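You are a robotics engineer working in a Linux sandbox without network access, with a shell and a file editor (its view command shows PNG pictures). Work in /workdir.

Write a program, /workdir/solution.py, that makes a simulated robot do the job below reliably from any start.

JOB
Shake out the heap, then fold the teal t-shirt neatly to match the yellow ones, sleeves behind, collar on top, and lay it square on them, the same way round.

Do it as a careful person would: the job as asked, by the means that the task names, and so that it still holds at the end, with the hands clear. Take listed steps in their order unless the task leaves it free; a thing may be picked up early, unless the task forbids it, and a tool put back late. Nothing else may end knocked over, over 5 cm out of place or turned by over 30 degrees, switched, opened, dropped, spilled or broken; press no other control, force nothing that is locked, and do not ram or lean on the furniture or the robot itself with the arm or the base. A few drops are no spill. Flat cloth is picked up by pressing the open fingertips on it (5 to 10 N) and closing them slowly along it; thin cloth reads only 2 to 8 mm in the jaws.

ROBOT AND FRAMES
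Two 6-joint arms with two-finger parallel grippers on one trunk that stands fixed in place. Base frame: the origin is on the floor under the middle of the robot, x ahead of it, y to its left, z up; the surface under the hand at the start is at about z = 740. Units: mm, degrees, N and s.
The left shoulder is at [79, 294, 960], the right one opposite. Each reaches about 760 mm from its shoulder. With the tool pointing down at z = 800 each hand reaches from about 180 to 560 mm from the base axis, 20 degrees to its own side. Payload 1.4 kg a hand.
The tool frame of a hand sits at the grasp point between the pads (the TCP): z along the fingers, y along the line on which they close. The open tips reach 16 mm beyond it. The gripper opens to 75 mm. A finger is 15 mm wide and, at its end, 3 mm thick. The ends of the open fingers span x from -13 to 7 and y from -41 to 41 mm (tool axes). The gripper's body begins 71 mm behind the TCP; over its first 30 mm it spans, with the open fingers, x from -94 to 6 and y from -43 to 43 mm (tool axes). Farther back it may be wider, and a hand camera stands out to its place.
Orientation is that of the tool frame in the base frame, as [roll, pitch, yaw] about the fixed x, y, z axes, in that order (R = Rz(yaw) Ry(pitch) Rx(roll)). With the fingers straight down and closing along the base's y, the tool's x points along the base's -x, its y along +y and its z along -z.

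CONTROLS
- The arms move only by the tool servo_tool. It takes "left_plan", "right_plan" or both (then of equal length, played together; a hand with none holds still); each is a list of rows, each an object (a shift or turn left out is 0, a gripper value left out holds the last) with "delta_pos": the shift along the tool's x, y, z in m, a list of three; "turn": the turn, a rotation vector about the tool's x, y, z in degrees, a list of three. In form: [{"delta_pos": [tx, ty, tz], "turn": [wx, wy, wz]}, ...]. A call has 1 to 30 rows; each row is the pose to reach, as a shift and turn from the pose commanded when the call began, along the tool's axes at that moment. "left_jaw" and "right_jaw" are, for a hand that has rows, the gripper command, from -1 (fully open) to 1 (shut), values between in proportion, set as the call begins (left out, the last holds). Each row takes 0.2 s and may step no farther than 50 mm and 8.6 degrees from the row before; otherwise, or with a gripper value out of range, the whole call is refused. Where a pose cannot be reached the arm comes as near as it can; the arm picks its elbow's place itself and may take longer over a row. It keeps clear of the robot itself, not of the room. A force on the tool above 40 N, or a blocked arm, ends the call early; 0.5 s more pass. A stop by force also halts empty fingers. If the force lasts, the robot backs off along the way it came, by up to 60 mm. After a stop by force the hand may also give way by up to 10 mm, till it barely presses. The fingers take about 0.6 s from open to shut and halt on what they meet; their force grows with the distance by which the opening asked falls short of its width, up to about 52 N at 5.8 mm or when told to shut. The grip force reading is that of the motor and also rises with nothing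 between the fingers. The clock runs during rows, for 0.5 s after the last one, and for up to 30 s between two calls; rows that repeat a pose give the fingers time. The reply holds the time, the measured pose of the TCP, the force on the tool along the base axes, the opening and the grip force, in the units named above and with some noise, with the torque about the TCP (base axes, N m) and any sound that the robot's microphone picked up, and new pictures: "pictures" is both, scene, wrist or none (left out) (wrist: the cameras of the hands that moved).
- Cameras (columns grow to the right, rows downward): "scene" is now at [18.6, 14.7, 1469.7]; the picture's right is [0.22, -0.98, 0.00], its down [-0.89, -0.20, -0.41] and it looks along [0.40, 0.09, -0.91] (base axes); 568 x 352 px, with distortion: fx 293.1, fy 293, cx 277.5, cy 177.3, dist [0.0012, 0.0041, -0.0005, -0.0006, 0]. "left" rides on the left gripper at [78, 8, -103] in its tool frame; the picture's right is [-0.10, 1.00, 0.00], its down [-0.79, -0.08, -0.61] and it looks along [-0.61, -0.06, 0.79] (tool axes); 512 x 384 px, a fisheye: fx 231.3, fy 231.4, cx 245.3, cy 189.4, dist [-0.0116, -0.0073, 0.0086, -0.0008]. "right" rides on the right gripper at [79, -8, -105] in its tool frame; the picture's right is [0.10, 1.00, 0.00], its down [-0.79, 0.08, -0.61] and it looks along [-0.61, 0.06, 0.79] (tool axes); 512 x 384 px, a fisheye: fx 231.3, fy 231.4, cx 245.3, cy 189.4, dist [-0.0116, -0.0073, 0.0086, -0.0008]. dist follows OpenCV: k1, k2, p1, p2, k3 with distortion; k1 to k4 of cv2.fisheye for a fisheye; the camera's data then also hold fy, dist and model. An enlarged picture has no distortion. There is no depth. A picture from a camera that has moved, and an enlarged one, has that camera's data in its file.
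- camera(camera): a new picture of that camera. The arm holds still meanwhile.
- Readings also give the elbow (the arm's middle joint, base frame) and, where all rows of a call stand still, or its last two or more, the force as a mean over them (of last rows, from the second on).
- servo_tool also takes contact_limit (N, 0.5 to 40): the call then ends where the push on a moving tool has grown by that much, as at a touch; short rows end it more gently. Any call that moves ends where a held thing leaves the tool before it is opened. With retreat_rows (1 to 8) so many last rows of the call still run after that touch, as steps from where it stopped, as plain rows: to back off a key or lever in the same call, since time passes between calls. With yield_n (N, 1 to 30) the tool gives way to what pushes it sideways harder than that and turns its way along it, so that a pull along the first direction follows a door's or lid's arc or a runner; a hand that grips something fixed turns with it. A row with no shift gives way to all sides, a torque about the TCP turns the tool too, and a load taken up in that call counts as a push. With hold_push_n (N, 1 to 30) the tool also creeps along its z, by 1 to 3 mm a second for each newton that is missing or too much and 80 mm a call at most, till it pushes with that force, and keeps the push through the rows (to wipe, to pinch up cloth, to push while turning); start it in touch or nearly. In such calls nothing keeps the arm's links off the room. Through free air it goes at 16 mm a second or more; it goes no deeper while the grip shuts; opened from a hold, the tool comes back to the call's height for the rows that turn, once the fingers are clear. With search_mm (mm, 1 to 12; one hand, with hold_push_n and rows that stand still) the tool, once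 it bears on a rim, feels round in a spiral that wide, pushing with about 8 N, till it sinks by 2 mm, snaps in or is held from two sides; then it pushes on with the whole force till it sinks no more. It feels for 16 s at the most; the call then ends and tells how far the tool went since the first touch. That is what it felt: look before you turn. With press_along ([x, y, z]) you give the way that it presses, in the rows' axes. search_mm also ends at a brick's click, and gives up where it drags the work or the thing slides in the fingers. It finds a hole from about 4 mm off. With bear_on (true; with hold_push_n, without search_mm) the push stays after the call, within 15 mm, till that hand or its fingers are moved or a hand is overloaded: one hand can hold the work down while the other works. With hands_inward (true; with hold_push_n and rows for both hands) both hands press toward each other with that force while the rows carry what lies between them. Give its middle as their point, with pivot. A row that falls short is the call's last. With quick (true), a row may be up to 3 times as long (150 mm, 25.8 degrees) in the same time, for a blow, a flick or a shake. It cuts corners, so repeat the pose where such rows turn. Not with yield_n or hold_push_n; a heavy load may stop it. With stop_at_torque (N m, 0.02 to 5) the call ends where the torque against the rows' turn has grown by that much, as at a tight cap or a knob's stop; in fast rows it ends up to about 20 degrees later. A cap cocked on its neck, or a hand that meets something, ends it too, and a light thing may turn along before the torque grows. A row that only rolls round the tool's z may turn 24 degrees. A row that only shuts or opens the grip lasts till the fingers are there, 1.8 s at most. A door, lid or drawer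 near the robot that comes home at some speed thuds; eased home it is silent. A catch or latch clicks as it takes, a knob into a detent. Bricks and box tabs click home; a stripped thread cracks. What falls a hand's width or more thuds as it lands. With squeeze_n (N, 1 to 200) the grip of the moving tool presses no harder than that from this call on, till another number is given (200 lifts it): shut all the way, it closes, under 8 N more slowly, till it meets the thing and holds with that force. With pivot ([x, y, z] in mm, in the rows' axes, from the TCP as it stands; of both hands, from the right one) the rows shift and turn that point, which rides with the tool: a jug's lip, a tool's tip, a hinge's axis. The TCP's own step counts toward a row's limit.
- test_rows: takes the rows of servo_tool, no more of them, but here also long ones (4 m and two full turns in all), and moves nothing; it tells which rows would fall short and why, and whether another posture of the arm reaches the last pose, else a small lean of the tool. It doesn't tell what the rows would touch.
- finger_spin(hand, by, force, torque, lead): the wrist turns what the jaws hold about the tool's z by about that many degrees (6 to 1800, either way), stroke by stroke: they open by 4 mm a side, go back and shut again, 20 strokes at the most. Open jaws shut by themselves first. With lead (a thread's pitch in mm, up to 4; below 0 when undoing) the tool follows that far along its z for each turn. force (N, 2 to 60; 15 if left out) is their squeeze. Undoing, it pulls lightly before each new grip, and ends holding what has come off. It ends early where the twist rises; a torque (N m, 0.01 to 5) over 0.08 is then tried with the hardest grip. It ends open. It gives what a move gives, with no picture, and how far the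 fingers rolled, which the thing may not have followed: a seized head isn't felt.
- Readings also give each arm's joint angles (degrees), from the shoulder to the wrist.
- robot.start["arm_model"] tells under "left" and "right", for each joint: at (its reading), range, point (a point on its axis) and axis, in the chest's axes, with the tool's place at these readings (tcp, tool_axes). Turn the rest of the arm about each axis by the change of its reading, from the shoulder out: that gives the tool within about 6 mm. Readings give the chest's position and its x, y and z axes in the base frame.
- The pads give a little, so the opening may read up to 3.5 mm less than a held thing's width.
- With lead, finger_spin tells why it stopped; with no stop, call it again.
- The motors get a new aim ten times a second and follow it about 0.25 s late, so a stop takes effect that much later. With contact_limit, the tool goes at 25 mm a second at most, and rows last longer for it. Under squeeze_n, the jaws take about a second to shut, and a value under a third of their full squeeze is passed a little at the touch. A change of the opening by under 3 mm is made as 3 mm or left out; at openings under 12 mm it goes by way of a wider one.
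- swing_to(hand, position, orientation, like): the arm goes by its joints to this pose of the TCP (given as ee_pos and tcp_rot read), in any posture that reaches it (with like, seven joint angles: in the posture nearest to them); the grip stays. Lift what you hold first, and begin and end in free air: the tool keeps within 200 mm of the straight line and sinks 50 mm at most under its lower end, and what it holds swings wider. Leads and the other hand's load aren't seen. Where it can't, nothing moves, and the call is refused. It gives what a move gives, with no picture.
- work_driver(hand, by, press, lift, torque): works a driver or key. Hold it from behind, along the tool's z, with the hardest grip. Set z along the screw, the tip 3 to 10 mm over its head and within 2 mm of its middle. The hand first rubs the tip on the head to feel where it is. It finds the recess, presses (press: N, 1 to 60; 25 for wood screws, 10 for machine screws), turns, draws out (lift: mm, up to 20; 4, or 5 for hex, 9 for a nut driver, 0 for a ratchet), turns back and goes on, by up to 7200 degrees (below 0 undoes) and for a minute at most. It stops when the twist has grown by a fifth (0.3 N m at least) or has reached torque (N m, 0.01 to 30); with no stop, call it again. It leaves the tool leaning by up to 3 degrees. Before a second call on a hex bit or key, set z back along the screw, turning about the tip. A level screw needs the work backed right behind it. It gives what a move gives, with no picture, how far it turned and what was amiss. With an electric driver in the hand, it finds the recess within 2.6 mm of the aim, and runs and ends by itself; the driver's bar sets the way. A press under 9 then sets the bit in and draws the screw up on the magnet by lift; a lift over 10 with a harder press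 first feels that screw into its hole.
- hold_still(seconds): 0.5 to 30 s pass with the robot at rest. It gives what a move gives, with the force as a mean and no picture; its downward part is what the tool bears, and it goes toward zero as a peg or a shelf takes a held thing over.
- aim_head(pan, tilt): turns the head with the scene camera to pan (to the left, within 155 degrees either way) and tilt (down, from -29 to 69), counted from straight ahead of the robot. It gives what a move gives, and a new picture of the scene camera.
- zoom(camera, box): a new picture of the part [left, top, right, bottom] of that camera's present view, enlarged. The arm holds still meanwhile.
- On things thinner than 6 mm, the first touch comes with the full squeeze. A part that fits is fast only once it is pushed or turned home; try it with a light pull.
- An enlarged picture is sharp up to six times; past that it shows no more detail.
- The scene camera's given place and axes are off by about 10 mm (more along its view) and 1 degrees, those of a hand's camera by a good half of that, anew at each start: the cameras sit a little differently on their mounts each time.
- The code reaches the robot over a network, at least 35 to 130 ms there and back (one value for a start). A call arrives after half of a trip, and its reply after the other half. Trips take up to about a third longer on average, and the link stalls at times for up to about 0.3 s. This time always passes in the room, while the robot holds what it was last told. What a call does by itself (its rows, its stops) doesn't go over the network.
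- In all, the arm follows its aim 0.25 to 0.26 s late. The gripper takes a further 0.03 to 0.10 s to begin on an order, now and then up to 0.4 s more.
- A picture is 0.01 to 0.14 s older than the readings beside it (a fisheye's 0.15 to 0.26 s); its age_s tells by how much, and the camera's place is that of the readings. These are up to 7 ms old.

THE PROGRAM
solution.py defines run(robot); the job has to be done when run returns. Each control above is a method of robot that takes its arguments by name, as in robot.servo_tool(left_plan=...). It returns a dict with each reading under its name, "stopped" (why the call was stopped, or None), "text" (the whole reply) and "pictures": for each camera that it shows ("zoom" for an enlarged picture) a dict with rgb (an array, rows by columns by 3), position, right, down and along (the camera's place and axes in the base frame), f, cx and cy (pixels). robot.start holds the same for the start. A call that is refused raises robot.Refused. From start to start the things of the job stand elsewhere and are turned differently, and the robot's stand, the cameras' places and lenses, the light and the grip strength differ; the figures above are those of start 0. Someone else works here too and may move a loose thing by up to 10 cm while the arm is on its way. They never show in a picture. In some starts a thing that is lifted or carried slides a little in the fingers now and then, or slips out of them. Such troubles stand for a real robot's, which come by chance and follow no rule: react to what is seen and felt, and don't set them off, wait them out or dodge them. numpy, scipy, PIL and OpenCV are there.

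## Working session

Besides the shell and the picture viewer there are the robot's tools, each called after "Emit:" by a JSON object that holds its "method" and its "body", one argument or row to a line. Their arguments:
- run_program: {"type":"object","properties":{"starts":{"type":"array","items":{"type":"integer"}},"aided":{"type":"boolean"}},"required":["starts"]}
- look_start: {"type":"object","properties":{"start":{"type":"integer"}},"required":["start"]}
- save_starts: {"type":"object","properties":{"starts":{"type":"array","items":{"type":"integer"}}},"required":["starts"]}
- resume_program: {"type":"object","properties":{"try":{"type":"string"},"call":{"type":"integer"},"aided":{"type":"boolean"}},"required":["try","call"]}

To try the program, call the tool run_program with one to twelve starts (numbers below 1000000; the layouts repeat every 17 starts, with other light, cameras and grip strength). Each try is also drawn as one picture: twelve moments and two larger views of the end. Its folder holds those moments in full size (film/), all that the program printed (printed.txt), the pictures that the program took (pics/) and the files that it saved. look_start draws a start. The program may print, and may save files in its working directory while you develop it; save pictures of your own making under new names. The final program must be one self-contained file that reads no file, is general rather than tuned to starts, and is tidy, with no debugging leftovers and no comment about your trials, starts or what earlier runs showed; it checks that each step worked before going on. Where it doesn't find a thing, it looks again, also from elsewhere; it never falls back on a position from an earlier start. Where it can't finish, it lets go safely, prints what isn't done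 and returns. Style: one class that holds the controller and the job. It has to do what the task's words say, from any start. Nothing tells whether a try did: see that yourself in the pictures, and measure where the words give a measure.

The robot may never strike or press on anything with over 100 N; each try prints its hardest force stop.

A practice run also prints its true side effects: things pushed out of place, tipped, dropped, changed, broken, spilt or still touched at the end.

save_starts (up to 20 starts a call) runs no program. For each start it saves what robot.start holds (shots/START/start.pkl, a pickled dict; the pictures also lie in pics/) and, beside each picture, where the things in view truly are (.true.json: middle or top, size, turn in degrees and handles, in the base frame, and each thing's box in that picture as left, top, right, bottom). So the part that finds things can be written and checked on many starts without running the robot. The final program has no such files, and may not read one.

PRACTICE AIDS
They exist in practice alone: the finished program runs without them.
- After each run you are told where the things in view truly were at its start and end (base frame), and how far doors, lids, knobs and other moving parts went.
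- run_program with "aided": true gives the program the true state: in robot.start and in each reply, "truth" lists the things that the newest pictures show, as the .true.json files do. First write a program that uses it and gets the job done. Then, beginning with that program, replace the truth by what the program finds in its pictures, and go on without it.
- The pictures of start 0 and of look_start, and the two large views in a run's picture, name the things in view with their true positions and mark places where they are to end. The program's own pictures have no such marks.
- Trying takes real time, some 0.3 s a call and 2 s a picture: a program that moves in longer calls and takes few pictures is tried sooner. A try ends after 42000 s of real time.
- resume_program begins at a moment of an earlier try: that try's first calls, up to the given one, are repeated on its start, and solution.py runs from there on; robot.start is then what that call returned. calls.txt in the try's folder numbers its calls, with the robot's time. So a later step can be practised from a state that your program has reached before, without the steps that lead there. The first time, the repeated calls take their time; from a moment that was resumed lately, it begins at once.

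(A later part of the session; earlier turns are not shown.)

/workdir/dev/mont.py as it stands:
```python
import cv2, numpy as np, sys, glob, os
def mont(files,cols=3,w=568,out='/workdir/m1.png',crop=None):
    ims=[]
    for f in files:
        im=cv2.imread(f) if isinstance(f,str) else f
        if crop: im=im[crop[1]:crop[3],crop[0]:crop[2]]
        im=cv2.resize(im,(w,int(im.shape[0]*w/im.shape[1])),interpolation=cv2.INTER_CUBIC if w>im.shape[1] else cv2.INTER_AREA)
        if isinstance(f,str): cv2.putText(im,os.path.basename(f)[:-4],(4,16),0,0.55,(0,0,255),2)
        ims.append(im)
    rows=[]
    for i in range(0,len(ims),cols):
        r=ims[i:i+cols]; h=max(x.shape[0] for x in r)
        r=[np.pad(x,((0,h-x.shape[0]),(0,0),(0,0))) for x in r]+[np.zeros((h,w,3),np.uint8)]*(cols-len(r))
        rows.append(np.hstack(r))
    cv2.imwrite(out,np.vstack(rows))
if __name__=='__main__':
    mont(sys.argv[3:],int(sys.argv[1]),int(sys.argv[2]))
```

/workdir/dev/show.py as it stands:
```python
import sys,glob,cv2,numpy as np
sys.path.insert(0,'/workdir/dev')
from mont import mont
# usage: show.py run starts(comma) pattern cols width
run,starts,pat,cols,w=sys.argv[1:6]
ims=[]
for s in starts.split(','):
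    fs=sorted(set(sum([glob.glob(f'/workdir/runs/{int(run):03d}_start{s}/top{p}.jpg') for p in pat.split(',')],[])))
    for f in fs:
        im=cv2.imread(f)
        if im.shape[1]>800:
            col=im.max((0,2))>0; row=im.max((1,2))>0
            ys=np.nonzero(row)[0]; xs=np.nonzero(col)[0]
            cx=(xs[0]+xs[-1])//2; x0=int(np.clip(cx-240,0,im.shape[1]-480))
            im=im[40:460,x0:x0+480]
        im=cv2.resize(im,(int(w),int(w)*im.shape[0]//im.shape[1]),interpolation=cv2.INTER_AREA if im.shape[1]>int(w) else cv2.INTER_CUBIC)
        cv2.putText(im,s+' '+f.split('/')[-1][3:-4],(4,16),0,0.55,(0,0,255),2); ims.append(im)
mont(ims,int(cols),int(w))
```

Emit:
{"method": "run_program", "body": {
  "starts": [0,9,15,2,3,7,12,10,1,5,14,13],
  "aided": true
}}

```text
start 0: the program ran to its end; ended at 155 s after 76 calls; force stops 0; side effects: none; picture: runs/018_start0/film.png
truly, at the start (base frame, mm): teal t-shirt middle [461.0, 77.0, 742.0], its own corners (two of the hem, then the upper outer ends) [[220.0, 230.0, 742.0], [239.0, -102.0, 742.0], [589.0, -169.0, 743.0], [561.0, 335.0, 743.0]], the middle of its top edge [663.0, 88.0, 742.0], 100% lying open; folded yellow t-shirt middle [441.0, 492.0, 771.0], turned -57.0 degrees; folded yellow t-shirt middle [448.0, 497.0, 750.0], turned -60.0 degrees
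truly, at the end (base frame, mm): teal t-shirt middle [430.0, 498.0, 793.0], its own corners (two of the hem, then the upper outer ends) [[505.0, 572.0, 783.0], [533.0, 523.0, 783.0], [434.0, 554.0, 783.0], [447.0, 467.0, 798.0]], the middle of its top edge [523.0, 557.0, 794.0], 27% lying open; folded yellow t-shirt middle [442.0, 500.0, 771.0], turned -57.0 degrees; folded yellow t-shirt middle [437.0, 492.0, 750.0], turned -58.0 degrees; tea towel middle [-61.0, 650.0, 913.0], its own corners [[116.0, 552.0, 911.0], [113.0, 556.0, 913.0], [107.0, 555.0, 914.0], [102.0, 554.0, 916.0]], 27% lying open; blender speed dial middle [-21.0, 874.0, 995.0], turned to 0.0 degrees (shut 0.0, open 120.0); washing basket middle [390.0, 876.0, 782.0], turned -85.0 degrees
truly, parts that move: blender speed dial turns from 0 (shut) to 120 (open) degrees: 0 at the start, 0 to 0 on the way, 0 at the end

start 9: the program ran to its end; ended at 138 s after 66 calls; force stops 0; side effects: none; picture: runs/018_start9/film.png
truly, at the start (base frame, mm): teal t-shirt middle [451.0, -39.0, 742.0], its own corners (two of the hem, then the upper outer ends) [[243.0, 156.0, 742.0], [200.0, -174.0, 742.0], [532.0, -304.0, 743.0], [598.0, 196.0, 743.0]], the middle of its top edge [652.0, -65.0, 742.0], 100% lying open; folded yellow t-shirt middle [499.0, 355.0, 771.0], turned -112.0 degrees; folded yellow t-shirt middle [508.0, 354.0, 750.0], turned -115.0 degrees
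truly, at the end (base frame, mm): teal t-shirt middle [475.0, 359.0, 794.0], its own corners (two of the hem, then the upper outer ends) [[570.0, 353.0, 783.0], [559.0, 322.0, 783.0], [497.0, 411.0, 782.0], [481.0, 326.0, 791.0]], the middle of its top edge [583.0, 319.0, 784.0], 28% lying open; tea towel middle [89.0, 612.0, 913.0], its own corners [[242.0, 480.0, 911.0], [240.0, 485.0, 913.0], [234.0, 484.0, 914.0], [229.0, 485.0, 916.0]], 27% lying open; folded yellow t-shirt middle [490.0, 356.0, 771.0], turned -105.0 degrees; folded yellow t-shirt middle [492.0, 342.0, 750.0], turned -105.0 degrees; blender speed dial middle [173.0, 823.0, 995.0], turned to 0.0 degrees (shut 0.0, open 120.0); washing basket middle [576.0, 742.0, 782.0], turned -96.0 degrees
truly, parts that move: blender speed dial turns from 0 (shut) to 120 (open) degrees: 0 at the start, 0 to 0 on the way, 0 at the end

start 15: the program ran to its end; ended at 132 s after 66 calls; force stops 0; side effects: none; picture: runs/018_start15/film.png
truly, at the start (base frame, mm): teal t-shirt middle [464.0, 23.0, 742.0], its own corners (two of the hem, then the upper outer ends) [[255.0, 218.0, 742.0], [213.0, -113.0, 742.0], [546.0, -242.0, 743.0], [609.0, 259.0, 743.0]], the middle of its top edge [665.0, -3.0, 742.0], 100% lying open; folded yellow t-shirt middle [525.0, 418.0, 771.0], turned -89.0 degrees; folded yellow t-shirt middle [537.0, 426.0, 750.0], turned -91.0 degrees
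truly, at the end (base frame, mm): teal t-shirt middle [516.0, 410.0, 794.0], its own corners (two of the hem, then the upper outer ends) [[604.0, 414.0, 783.0], [600.0, 363.0, 783.0], [557.0, 457.0, 783.0], [516.0, 377.0, 791.0]], the middle of its top edge [623.0, 391.0, 784.0], 27% lying open; tea towel middle [63.0, 673.0, 913.0], its own corners [[219.0, 546.0, 911.0], [218.0, 551.0, 913.0], [211.0, 550.0, 914.0], [206.0, 551.0, 916.0]], 27% lying open; folded yellow t-shirt middle [535.0, 405.0, 771.0], turned -96.0 degrees; folded yellow t-shirt middle [531.0, 409.0, 750.0], turned -95.0 degrees; blender speed dial middle [141.0, 887.0, 995.0], turned to 0.0 degrees (shut 0.0, open 120.0)
truly, parts that move: blender speed dial turns from 0 (shut) to 120 (open) degrees: 0 at the start, 0 to 0 on the way, 0 at the end

start 2: the program ran to its end; ended at 154 s after 74 calls; force stops 0; side effects: none; picture: runs/018_start2/film.png
truly, at the start (base frame, mm): teal t-shirt middle [449.0, -44.0, 742.0], its own corners (two of the hem, then the upper outer ends) [[263.0, 172.0, 742.0], [184.0, -151.0, 742.0], [500.0, -317.0, 743.0], [620.0, 173.0, 743.0]], the middle of its top edge [646.0, -93.0, 742.0], 100% lying open; folded yellow t-shirt middle [455.0, 437.0, 771.0], turned -103.0 degrees; folded yellow t-shirt middle [466.0, 438.0, 750.0], turned -106.0 degrees
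truly, at the end (base frame, mm): teal t-shirt middle [441.0, 456.0, 793.0], its own corners (two of the hem, then the upper outer ends) [[519.0, 448.0, 784.0], [517.0, 372.0, 783.0], [493.0, 470.0, 782.0], [426.0, 431.0, 787.0]], the middle of its top edge [546.0, 419.0, 784.0], 29% lying open; folded yellow t-shirt middle [451.0, 451.0, 771.0], turned -113.0 degrees; tea towel middle [154.0, 703.0, 913.0], its own corners [[286.0, 550.0, 911.0], [286.0, 555.0, 913.0], [279.0, 555.0, 914.0], [274.0, 557.0, 916.0]], 27% lying open; folded yellow t-shirt middle [453.0, 431.0, 750.0], turned -115.0 degrees; blender speed dial middle [268.0, 899.0, 995.0], turned to 0.0 degrees (shut 0.0, open 120.0)
truly, parts that move: blender speed dial turns from 0 (shut) to 120 (open) degrees: 0 at the start, 0 to 0 on the way, 0 at the end

start 3: the program ran to its end; ended at 137 s after 67 calls; force stops 0; side effects: none; picture: runs/018_start3/film.png
truly, at the start (base frame, mm): teal t-shirt middle [427.0, 3.0, 742.0], its own corners (two of the hem, then the upper outer ends) [[237.0, 215.0, 742.0], [165.0, -110.0, 742.0], [485.0, -268.0, 743.0], [594.0, 224.0, 743.0]], the middle of its top edge [625.0, -41.0, 742.0], 100% lying open; folded yellow t-shirt middle [530.0, 452.0, 771.0], turned -88.0 degrees; folded yellow t-shirt middle [542.0, 461.0, 750.0], turned -91.0 degrees
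truly, at the end (base frame, mm): teal t-shirt middle [513.0, 448.0, 794.0], its own corners (two of the hem, then the upper outer ends) [[602.0, 494.0, 783.0], [620.0, 414.0, 783.0], [526.0, 479.0, 782.0], [521.0, 437.0, 787.0]], the middle of its top edge [625.0, 450.0, 788.0], 30% lying open; tea towel middle [122.0, 718.0, 913.0], its own corners [[258.0, 568.0, 911.0], [257.0, 573.0, 913.0], [251.0, 574.0, 914.0], [246.0, 575.0, 916.0]], 27% lying open; folded yellow t-shirt middle [519.0, 445.0, 771.0], turned -88.0 degrees; folded yellow t-shirt middle [514.0, 448.0, 750.0], turned -87.0 degrees; blender speed dial middle [232.0, 917.0, 995.0], turned to 0.0 degrees (shut 0.0, open 120.0)
truly, parts that move: blender speed dial turns from 0 (shut) to 120 (open) degrees: 0 at the start, 0 to 0 on the way, 0 at the end

start 7: the program ran to its end; ended at 135 s after 60 calls; force stops 0; side effects: none; picture: runs/018_start7/film.png
truly, at the start (base frame, mm): teal t-shirt middle [480.0, 156.0, 742.0], its own corners (two of the hem, then the upper outer ends) [[244.0, 317.0, 742.0], [252.0, -16.0, 742.0], [600.0, -93.0, 743.0], [588.0, 411.0, 743.0]], the middle of its top edge [682.0, 161.0, 742.0], 100% lying open; folded yellow t-shirt middle [379.0, 601.0, 771.0], turned -84.0 degrees; folded yellow t-shirt middle [389.0, 606.0, 750.0], turned -87.0 degrees
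truly, at the end (base frame, mm): teal t-shirt middle [367.0, 599.0, 793.0], its own corners (two of the hem, then the upper outer ends) [[441.0, 668.0, 783.0], [447.0, 611.0, 783.0], [380.0, 649.0, 782.0], [373.0, 578.0, 792.0]], the middle of its top edge [475.0, 625.0, 787.0], 29% lying open; folded yellow t-shirt middle [390.0, 589.0, 771.0], turned -80.0 degrees; folded yellow t-shirt middle [402.0, 595.0, 750.0], turned -81.0 degrees; tea towel middle [-37.0, 743.0, 913.0], its own corners [[137.0, 640.0, 911.0], [135.0, 644.0, 913.0], [128.0, 643.0, 914.0], [123.0, 643.0, 916.0]], 27% lying open
truly, parts that move: blender speed dial turns from 0 (shut) to 120 (open) degrees: 0 at the start, 0 to 0 on the way, 0 at the end

start 12: the program ran to its end; ended at 126 s after 59 calls; force stops 0; side effects: none; picture: runs/018_start12/film.png
truly, at the start (base frame, mm): teal t-shirt middle [465.0, 142.0, 742.0], its own corners (two of the hem, then the upper outer ends) [[199.0, 245.0, 742.0], [282.0, -77.0, 742.0], [639.0, -74.0, 743.0], [513.0, 414.0, 743.0]], the middle of its top edge [661.0, 192.0, 742.0], 100% lying open; folded yellow t-shirt middle [307.0, 538.0, 771.0], turned -44.0 degrees; folded yellow t-shirt middle [311.0, 545.0, 750.0], turned -47.0 degrees
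truly, at the end (base frame, mm): teal t-shirt middle [297.0, 517.0, 797.0], its own corners (two of the hem, then the upper outer ends) [[297.0, 625.0, 783.0], [344.0, 579.0, 783.0], [263.0, 544.0, 783.0], [323.0, 523.0, 798.0]], the middle of its top edge [363.0, 610.0, 783.0], 27% lying open; folded yellow t-shirt middle [298.0, 519.0, 771.0], turned -38.0 degrees; folded yellow t-shirt middle [303.0, 525.0, 750.0], turned -39.0 degrees; tea towel middle [-150.0, 614.0, 913.0], its own corners [[40.0, 545.0, 911.0], [37.0, 549.0, 913.0], [31.0, 546.0, 914.0], [26.0, 545.0, 916.0]], 27% lying open; washing basket middle [259.0, 909.0, 782.0], turned -76.0 degrees

start 10: the program ran to its end; ended at 172 s after 89 calls; force stops 0; side effects: none; picture: runs/018_start10/film.png
truly, at the start (base frame, mm): teal t-shirt middle [436.0, -10.0, 742.0], its own corners (two of the hem, then the upper outer ends) [[247.0, 204.0, 742.0], [173.0, -121.0, 742.0], [491.0, -281.0, 743.0], [604.0, 211.0, 743.0]], the middle of its top edge [633.0, -55.0, 742.0], 100% lying open; folded yellow t-shirt middle [529.0, 467.0, 771.0], turned -120.0 degrees; folded yellow t-shirt middle [539.0, 465.0, 750.0], turned -122.0 degrees
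truly, at the end (base frame, mm): teal t-shirt middle [526.0, 491.0, 792.0], its own corners (two of the hem, then the upper outer ends) [[613.0, 444.0, 783.0], [569.0, 426.0, 783.0], [579.0, 511.0, 783.0], [511.0, 479.0, 795.0]], the middle of its top edge [600.0, 397.0, 783.0], 30% lying open; tea towel middle [154.0, 720.0, 913.0], its own corners [[291.0, 571.0, 911.0], [290.0, 576.0, 913.0], [283.0, 576.0, 914.0], [279.0, 578.0, 916.0]], 27% lying open; folded yellow t-shirt middle [532.0, 465.0, 771.0], turned -137.0 degrees; folded yellow t-shirt middle [535.0, 452.0, 750.0], turned -135.0 degrees; blender speed dial middle [263.0, 920.0, 995.0], turned to 0.0 degrees (shut 0.0, open 120.0)
truly, parts that move: blender speed dial turns from 0 (shut) to 120 (open) degrees: 0 at the start, 0 to 0 on the way, 0 at the end

start 1: the program ran to its end; ended at 124 s after 59 calls; force stops 0; side effects: none; picture: runs/018_start1/film.png
truly, at the start (base frame, mm): teal t-shirt middle [412.0, 133.0, 742.0], its own corners (two of the hem, then the upper outer ends) [[165.0, 276.0, 742.0], [197.0, -55.0, 742.0], [550.0, -108.0, 743.0], [502.0, 395.0, 743.0]], the middle of its top edge [614.0, 152.0, 742.0], 100% lying open; folded yellow t-shirt middle [306.0, 492.0, 771.0], turned -72.0 degrees; folded yellow t-shirt middle [315.0, 505.0, 750.0], turned -75.0 degrees
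truly, at the end (base frame, mm): teal t-shirt middle [304.0, 482.0, 792.0], its own corners (two of the hem, then the upper outer ends) [[386.0, 543.0, 783.0], [424.0, 451.0, 783.0], [353.0, 517.0, 783.0], [307.0, 448.0, 787.0]], the middle of its top edge [401.0, 525.0, 792.0], 30% lying open; folded yellow t-shirt middle [322.0, 486.0, 771.0], turned -69.0 degrees; folded yellow t-shirt middle [331.0, 495.0, 750.0], turned -70.0 degrees; tea towel middle [-95.0, 699.0, 913.0], its own corners [[82.0, 602.0, 911.0], [80.0, 607.0, 913.0], [74.0, 605.0, 914.0], [69.0, 604.0, 916.0]], 27% lying open; washing basket middle [355.0, 928.0, 782.0], turned -84.0 degrees

start 5: the program ran to its end; ended at 151 s after 73 calls; force stops 0; side effects: none; picture: runs/018_start5/film.png
truly, at the start (base frame, mm): teal t-shirt middle [427.0, 78.0, 742.0], its own corners (two of the hem, then the upper outer ends) [[221.0, 275.0, 742.0], [174.0, -54.0, 742.0], [505.0, -188.0, 743.0], [575.0, 312.0, 743.0]], the middle of its top edge [628.0, 50.0, 742.0], 100% lying open; folded yellow t-shirt middle [433.0, 500.0, 771.0], turned -110.0 degrees; folded yellow t-shirt middle [443.0, 500.0, 750.0], turned -113.0 degrees
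truly, at the end (base frame, mm): teal t-shirt middle [438.0, 493.0, 795.0], its own corners (two of the hem, then the upper outer ends) [[546.0, 496.0, 783.0], [502.0, 472.0, 783.0], [476.0, 540.0, 783.0], [443.0, 470.0, 792.0]], the middle of its top edge [544.0, 446.0, 783.0], 28% lying open; tea towel middle [23.0, 737.0, 913.0], its own corners [[181.0, 610.0, 911.0], [180.0, 615.0, 913.0], [173.0, 615.0, 914.0], [168.0, 615.0, 916.0]], 27% lying open; folded yellow t-shirt middle [448.0, 485.0, 771.0], turned -108.0 degrees; folded yellow t-shirt middle [451.0, 478.0, 750.0], turned -107.0 degrees; blender speed dial middle [100.0, 951.0, 995.0], turned to 0.0 degrees (shut 0.0, open 120.0)
truly, parts that move: blender speed dial turns from 0 (shut) to 120 (open) degrees: 0 at the start, 0 to 0 on the way, 0 at the end

start 14: the program ran to its end; ended at 140 s after 67 calls; force stops 0; side effects: none; picture: runs/018_start14/film.png
truly, at the start (base frame, mm): teal t-shirt middle [474.0, 26.0, 742.0], its own corners (two of the hem, then the upper outer ends) [[235.0, 183.0, 742.0], [249.0, -150.0, 742.0], [599.0, -221.0, 743.0], [578.0, 283.0, 743.0]], the middle of its top edge [676.0, 34.0, 742.0], 100% lying open; folded yellow t-shirt middle [429.0, 460.0, 771.0], turned -55.0 degrees; folded yellow t-shirt middle [434.0, 466.0, 750.0], turned -58.0 degrees
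truly, at the end (base frame, mm): teal t-shirt middle [410.0, 447.0, 795.0], its own corners (two of the hem, then the upper outer ends) [[479.0, 529.0, 783.0], [487.0, 460.0, 783.0], [395.0, 472.0, 782.0], [439.0, 435.0, 788.0]], the middle of its top edge [514.0, 501.0, 784.0], 29% lying open; folded yellow t-shirt middle [424.0, 454.0, 771.0], turned -62.0 degrees; folded yellow t-shirt middle [417.0, 449.0, 750.0], turned -63.0 degrees; tea towel middle [-2.0, 636.0, 913.0], its own corners [[165.0, 523.0, 911.0], [163.0, 527.0, 913.0], [156.0, 526.0, 914.0], [152.0, 526.0, 916.0]], 27% lying open; washing basket middle [468.0, 821.0, 782.0], turned -90.0 degrees; blender speed dial middle [57.0, 855.0, 995.0], turned to 0.0 degrees (shut 0.0, open 120.0)
truly, parts that move: blender speed dial turns from 0 (shut) to 120 (open) degrees: 0 at the start, 0 to 0 on the way, 0 at the end

start 13: the program ran to its end; ended at 146 s after 67 calls; force stops 0; side effects: none; picture: runs/018_start13/film.png
truly, at the start (base frame, mm): teal t-shirt middle [432.0, 109.0, 742.0], its own corners (two of the hem, then the upper outer ends) [[181.0, 243.0, 742.0], [224.0, -87.0, 742.0], [579.0, -127.0, 743.0], [513.0, 374.0, 743.0]], the middle of its top edge [633.0, 135.0, 742.0], 100% lying open; folded yellow t-shirt middle [245.0, 500.0, 771.0], turned -70.0 degrees; folded yellow t-shirt middle [253.0, 514.0, 750.0], turned -73.0 degrees
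truly, at the end (base frame, mm): teal t-shirt middle [242.0, 498.0, 794.0], its own corners (two of the hem, then the upper outer ends) [[303.0, 555.0, 783.0], [346.0, 492.0, 783.0], [265.0, 542.0, 783.0], [260.0, 477.0, 787.0]], the middle of its top edge [343.0, 554.0, 783.0], 30% lying open; folded yellow t-shirt middle [251.0, 500.0, 771.0], turned -65.0 degrees; folded yellow t-shirt middle [280.0, 518.0, 750.0], turned -68.0 degrees; tea towel middle [-134.0, 629.0, 913.0], its own corners [[50.0, 544.0, 911.0], [47.0, 549.0, 913.0], [41.0, 547.0, 914.0], [36.0, 546.0, 916.0]], 27% lying open; washing basket middle [299.0, 889.0, 782.0], turned -80.0 degrees
```

```bash
cd /workdir; ls runs | tail -15; python3 dev/show.py 018 0,9,15,2,3,7,12,10,1,5,14,13 '*above,*laid' 6 320; for s in 0 9 15 2 3 7 12 10 1 5 14 13; do echo "== $s"; grep -E '^(LAID|JUDGE|TROUBLE|SHORT|STACK|GOAL)' runs/018_start$s/log.txt | cut -c1-220; done
```

```text
017_start5
017_start7
017_start9
018_start0
018_start1
018_start10
018_start12
018_start13
018_start14
018_start15
018_start2
018_start3
018_start5
018_start7
018_start9
== 0
JUDGE left [91, 97, 93] right [-81, -90, -94] near [-109, -102, -107] far [111, 102, 112]
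LAID centre [-9.  5. 12.] top 40.0 neck [101.   2.  13.] corners [[94.0, 26.0, 1.0], [91.0, -31.0, 1.0], [26.0, 50.0, 1.0], [-12.0, -30.0, 16.0]] open 0.27
STACK [520.2 301.4  21.2] expected [525.5 300.6  18.2] [([524.0, 299.0, 771.0], 18.0), ([519.0, 309.0, 750.0], 17.0)]
STACK [408.4 487.3  28.3] expected [433.7 492.7  27.5] [([419.0, 483.0, 771.0], 32.0), ([416.0, 476.0, 750.0], 31.0)]
STACK [430.8 500.2  27.5] expected [434.7 501.7  29.2] [([442.0, 500.0, 771.0], 33.0), ([437.0, 492.0, 750.0], 32.0)]
GOAL [438.1 489.9  32.8]
JUDGE left [82, 93, 96] right [-95, -97, -90] near [-109, -93, -88] far [112, 111, 121]
== 9
JUDGE left [92, 97, 92] right [-95, -92, -89] near [-111, -110, -109] far [97, 94, 112]
LAID centre [-15.   1.  12.] top 40.0 neck [101.  -7.   3.] corners [[79.0, 22.0, 1.0], [76.0, -11.0, 1.0], [-7.0, 57.0, 0.0], [0.0, -29.0, 9.0]] open 0.28
STACK [479.2 268.3 -11.3] expected [476.5 271.5  -8. ] [([477.0, 265.0, 771.0], -12.0), ([481.0, 266.0, 750.0], -13.0)]
STACK [491.5 353.  -12.6] expected [499.7 345.6 -18.5] [([490.0, 356.0, 771.0], -15.0), ([492.0, 342.0, 750.0], -15.0)]
GOAL [497.8 348.6 -22.4]
JUDGE left [103, 102, 91] right [-86, -90, -95] near [-111, -113, -117] far [93, 93, 103]
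== 15
JUDGE left [92, 93, 89] right [-82, -91, -96] near [-121, -122, -114] far [96, 76, 88]
LAID centre [-21.   4.  13.] top 40.0 neck [88. -3.  2.] corners [[68.0, 18.0, 1.0], [69.0, -33.0, 1.0], [16.0, 55.0, 1.0], [-17.0, -28.0, 9.0]] open 0.28
STACK [521.7 294.7   9.5] expected [539.5 293.7  11.9] [([538.0, 289.0, 771.0], 12.0), ([532.0, 296.0, 750.0], 12.0)]
STACK [524.7 406.9  -7.7] expected [516.9 414.3  -4.9] [([535.0, 405.0, 771.0], -6.0), ([531.0, 409.0, 750.0], -5.0)]
GOAL [524.6 413.9   1.4]
JUDGE left [98, 98, 93] right [-79, -94, -97] near [-110, -101, -99] far [100, 84, 98]
== 2
JUDGE left [97, 95, 92] right [-95, -98, -98] near [-105, -108, -99] far [103, 94, 109]
LAID centre [-11.  -0.  11.] top 40.0 neck [101.   3.   2.] corners [[66.0, 21.0, 2.0], [91.0, -51.0, 1.0], [34.0, 32.0, 0.0], [-15.0, -28.0, 5.0]] open 0.29
STACK [481.1 417.9 -26.8] expected [449.2 436.8 -16.6] [([464.0, 421.0, 771.0], -27.0), ([471.0, 413.0, 750.0], -29.0)]
STACK [486.4 429.7 -26.3] expected [490.  435.8 -26.2] [([475.0, 443.0, 771.0], -25.0), ([477.0, 424.0, 750.0], -28.0)]
STACK [462.7 438.7 -23.8] expected [459.1 442.2 -22.7] [([451.0, 451.0, 771.0], -23.0), ([453.0, 431.0, 750.0], -25.0)]
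GOAL [456.4 432.1 -13.7]
JUDGE left [111, 111, 107] right [-92, -90, -88] near [-131, -123, -114] far [87, 84, 100]
== 3
JUDGE left [98, 105, 101] right [-92, -98, -96] near [-115, -100, -96] far [114, 104, 129]
LAID centre [-7.  3. 12.] top 45.0 neck [106.   1.   6.] corners [[84.0, 46.0, 1.0], [100.0, -34.0, 1.0], [8.0, 33.0, 0.0], [1.0, -8.0, 5.0]] open 0.3
STACK [540.1 300.   13.2] expected [546.7 298.8  12.2] [([542.0, 296.0, 771.0], 15.0), ([533.0, 297.0, 750.0], 14.0)]
STACK [517.8 451.9   2.3] expected [523.2 448.7  -0.3] [([519.0, 445.0, 771.0], 2.0), ([514.0, 448.0, 750.0], 3.0)]
GOAL [529.1 447.5   1.7]
JUDGE left [97, 102, 95] right [-99, -106, -104] near [-115, -102, -96] far [116, 102, 131]
== 7
JUDGE left [104, 107, 104] right [-88, -84, -74] near [-111, -117, -116] far [96, 91, 102]
LAID centre [-20.  12.  11.] top 40.0 neck [91. 19.  5.] corners [[65.0, 68.0, 1.0], [60.0, 10.0, 1.0], [2.0, 59.0, 0.0], [-17.0, -10.0, 11.0]] open 0.28
STACK [381.5 589.6  13.7] expected [390.5 591.5   6.6] [([390.0, 589.0, 771.0], 10.0), ([402.0, 595.0, 750.0], 9.0)]
GOAL [380.4 594.9   6.2]
JUDGE left [65, 109, 105] right [-82, -86, -82] near [-102, -108, -114] far [109, 98, 105]
== 12
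JUDGE left [89, 95, 90] right [-93, -94, -82] near [-95, -91, -97] far [104, 103, 125]
LAID centre [-3.  0. 15.] top 55.0 neck [110.   6.   1.] corners [[81.0, 65.0, 1.0], [75.0, -0.0, 1.0], [-1.0, 42.0, 1.0], [18.0, -17.0, 16.0]] open 0.26
STACK [291.9 522.3  59.2] expected [302.5 534.3  46.6] [([298.0, 519.0, 771.0], 52.0), ([303.0, 525.0, 750.0], 51.0)]
GOAL [306.9 537.4  46. ]
JUDGE left [62, 63, 61] right [-94, -102, -98] near [-89, -89, -104] far [98, 102, 113]
== 10
JUDGE left [108, 107, 102] right [-86, -86, -84] near [-113, -117, -127] far [105, 91, 108]
LAID centre [-19.  11.  11.] top 38.0 neck [100.   3.   1.] corners [[75.0, 47.0, 1.0], [57.0, 2.0, 1.0], [1.0, 67.0, 1.0], [-21.0, -7.0, 13.0]] open 0.29
STACK [469.4 277.7  -0.8] expected [476.9 266.3   0.2] [([476.0, 267.0, 771.0], 1.0), ([476.0, 277.0, 750.0], 1.0)]
STACK [538.4 420.7 -54.1] expected [526.9 455.9 -35. ] [([541.0, 415.0, 771.0], -57.0), ([532.0, 418.0, 750.0], -51.0)]
STACK [508.8 445.  -56.2] expected [513.6 452.  -49.3] [([510.0, 451.0, 771.0], -49.0), ([514.0, 440.0, 750.0], -46.0)]
STACK [530.7 459.1 -53.6] expected [533.2 462.4 -52.6] [([532.0, 465.0, 771.0], -47.0), ([535.0, 452.0, 750.0], -45.0)]
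GOAL [527.8 458.8 -29.6]
JUDGE left [110, 114, 113] right [-93, -84, -77] near [-129, -123, -128] far [96, 92, 102]
== 1
JUDGE left [101, 100, 94] right [-93, -104, -110] near [-127, -115, -111] far [102, 92, 97]
LAID centre [-18.   2.  10.] top 33.0 neck [89.  9. 10.] corners [[80.0, 31.0, 1.0], [84.0, -70.0, 1.0], [41.0, 17.0, 1.0], [-26.0, -32.0, 5.0]] open 0.3
STACK [310.7 486.1  15.7] expected [317.1 492.   19.3] [([322.0, 486.0, 771.0], 21.0), ([331.0, 495.0, 750.0], 20.0)]
GOAL [307.8 488.5  17.1]
JUDGE left [69, 98, 101] right [-98, -105, -109] near [-94, -107, -97] far [106, 100, 108]
== 5
JUDGE left [85, 101, 97] right [-83, -86, -89] near [-103, -102, -110] far [112, 96, 110]
LAID centre [-11.   4.  13.] top 44.0 neck [105.  -6.   1.] corners [[92.0, 43.0, 1.0], [57.0, 5.0, 1.0], [11.0, 61.0, 1.0], [2.0, -16.0, 10.0]] open 0.27
STACK [427.7 276.8  14.3] expected [429.3 262.8  16.1] [([431.0, 264.0, 771.0], 17.0), ([436.0, 271.0, 750.0], 14.0)]
STACK [452.9 485.9 -12.4] expected [435.9 493.7 -18.7] [([448.0, 485.0, 771.0], -18.0), ([451.0, 478.0, 750.0], -17.0)]
GOAL [432.9 492.6 -20.3]
JUDGE left [97, 99, 94] right [-79, -94, -103] near [-101, -113, -126] far [104, 98, 94]
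== 14
JUDGE left [88, 97, 96] right [-105, -99, -90] near [-115, -107, -95] far [108, 92, 108]
LAID centre [-13.  -2.  13.] top 49.0 neck [104.   1.   2.] corners [[86.0, 42.0, 1.0], [62.0, -24.0, 1.0], [-15.0, 27.0, 0.0], [8.0, -26.0, 6.0]] open 0.29
STACK [493.8 291.7  24. ] expected [512.2 302.7  23.5] [([508.0, 298.0, 771.0], 25.0), ([500.0, 298.0, 750.0], 23.0)]
STACK [409.2 450.1  25.3] expected [420.4 456.1  24. ] [([424.0, 454.0, 771.0], 28.0), ([417.0, 449.0, 750.0], 27.0)]
GOAL [425.6 458.1  34.7]
JUDGE left [89, 97, 96] right [-109, -102, -94] near [-104, -91, -81] far [117, 104, 107]
== 13
JUDGE left [89, 97, 97] right [-83, -100, -99] near [-115, -97, -85] far [105, 103, 112]
LAID centre [-4. -1. 13.] top 45.0 neck [111.   9.   1.] corners [[74.0, 27.0, 1.0], [89.0, -48.0, 1.0], [35.0, 30.0, 1.0], [4.0, -28.0, 5.0]] open 0.29
STACK [390.7 216.6  32.8] expected [372.7 224.8  29.4] [([383.0, 213.0, 771.0], 34.0), ([406.0, 239.0, 750.0], 25.0)]
STACK [243.8 503.3  23.4] expected [240.9 498.9  23.2] [([251.0, 500.0, 771.0], 25.0), ([280.0, 518.0, 750.0], 22.0)]
GOAL [246.1 497.   19.4]
JUDGE left [0, 65, 96] right [-84, -102, -102] near [-7, -71, -86] far [104, 104, 120]
```

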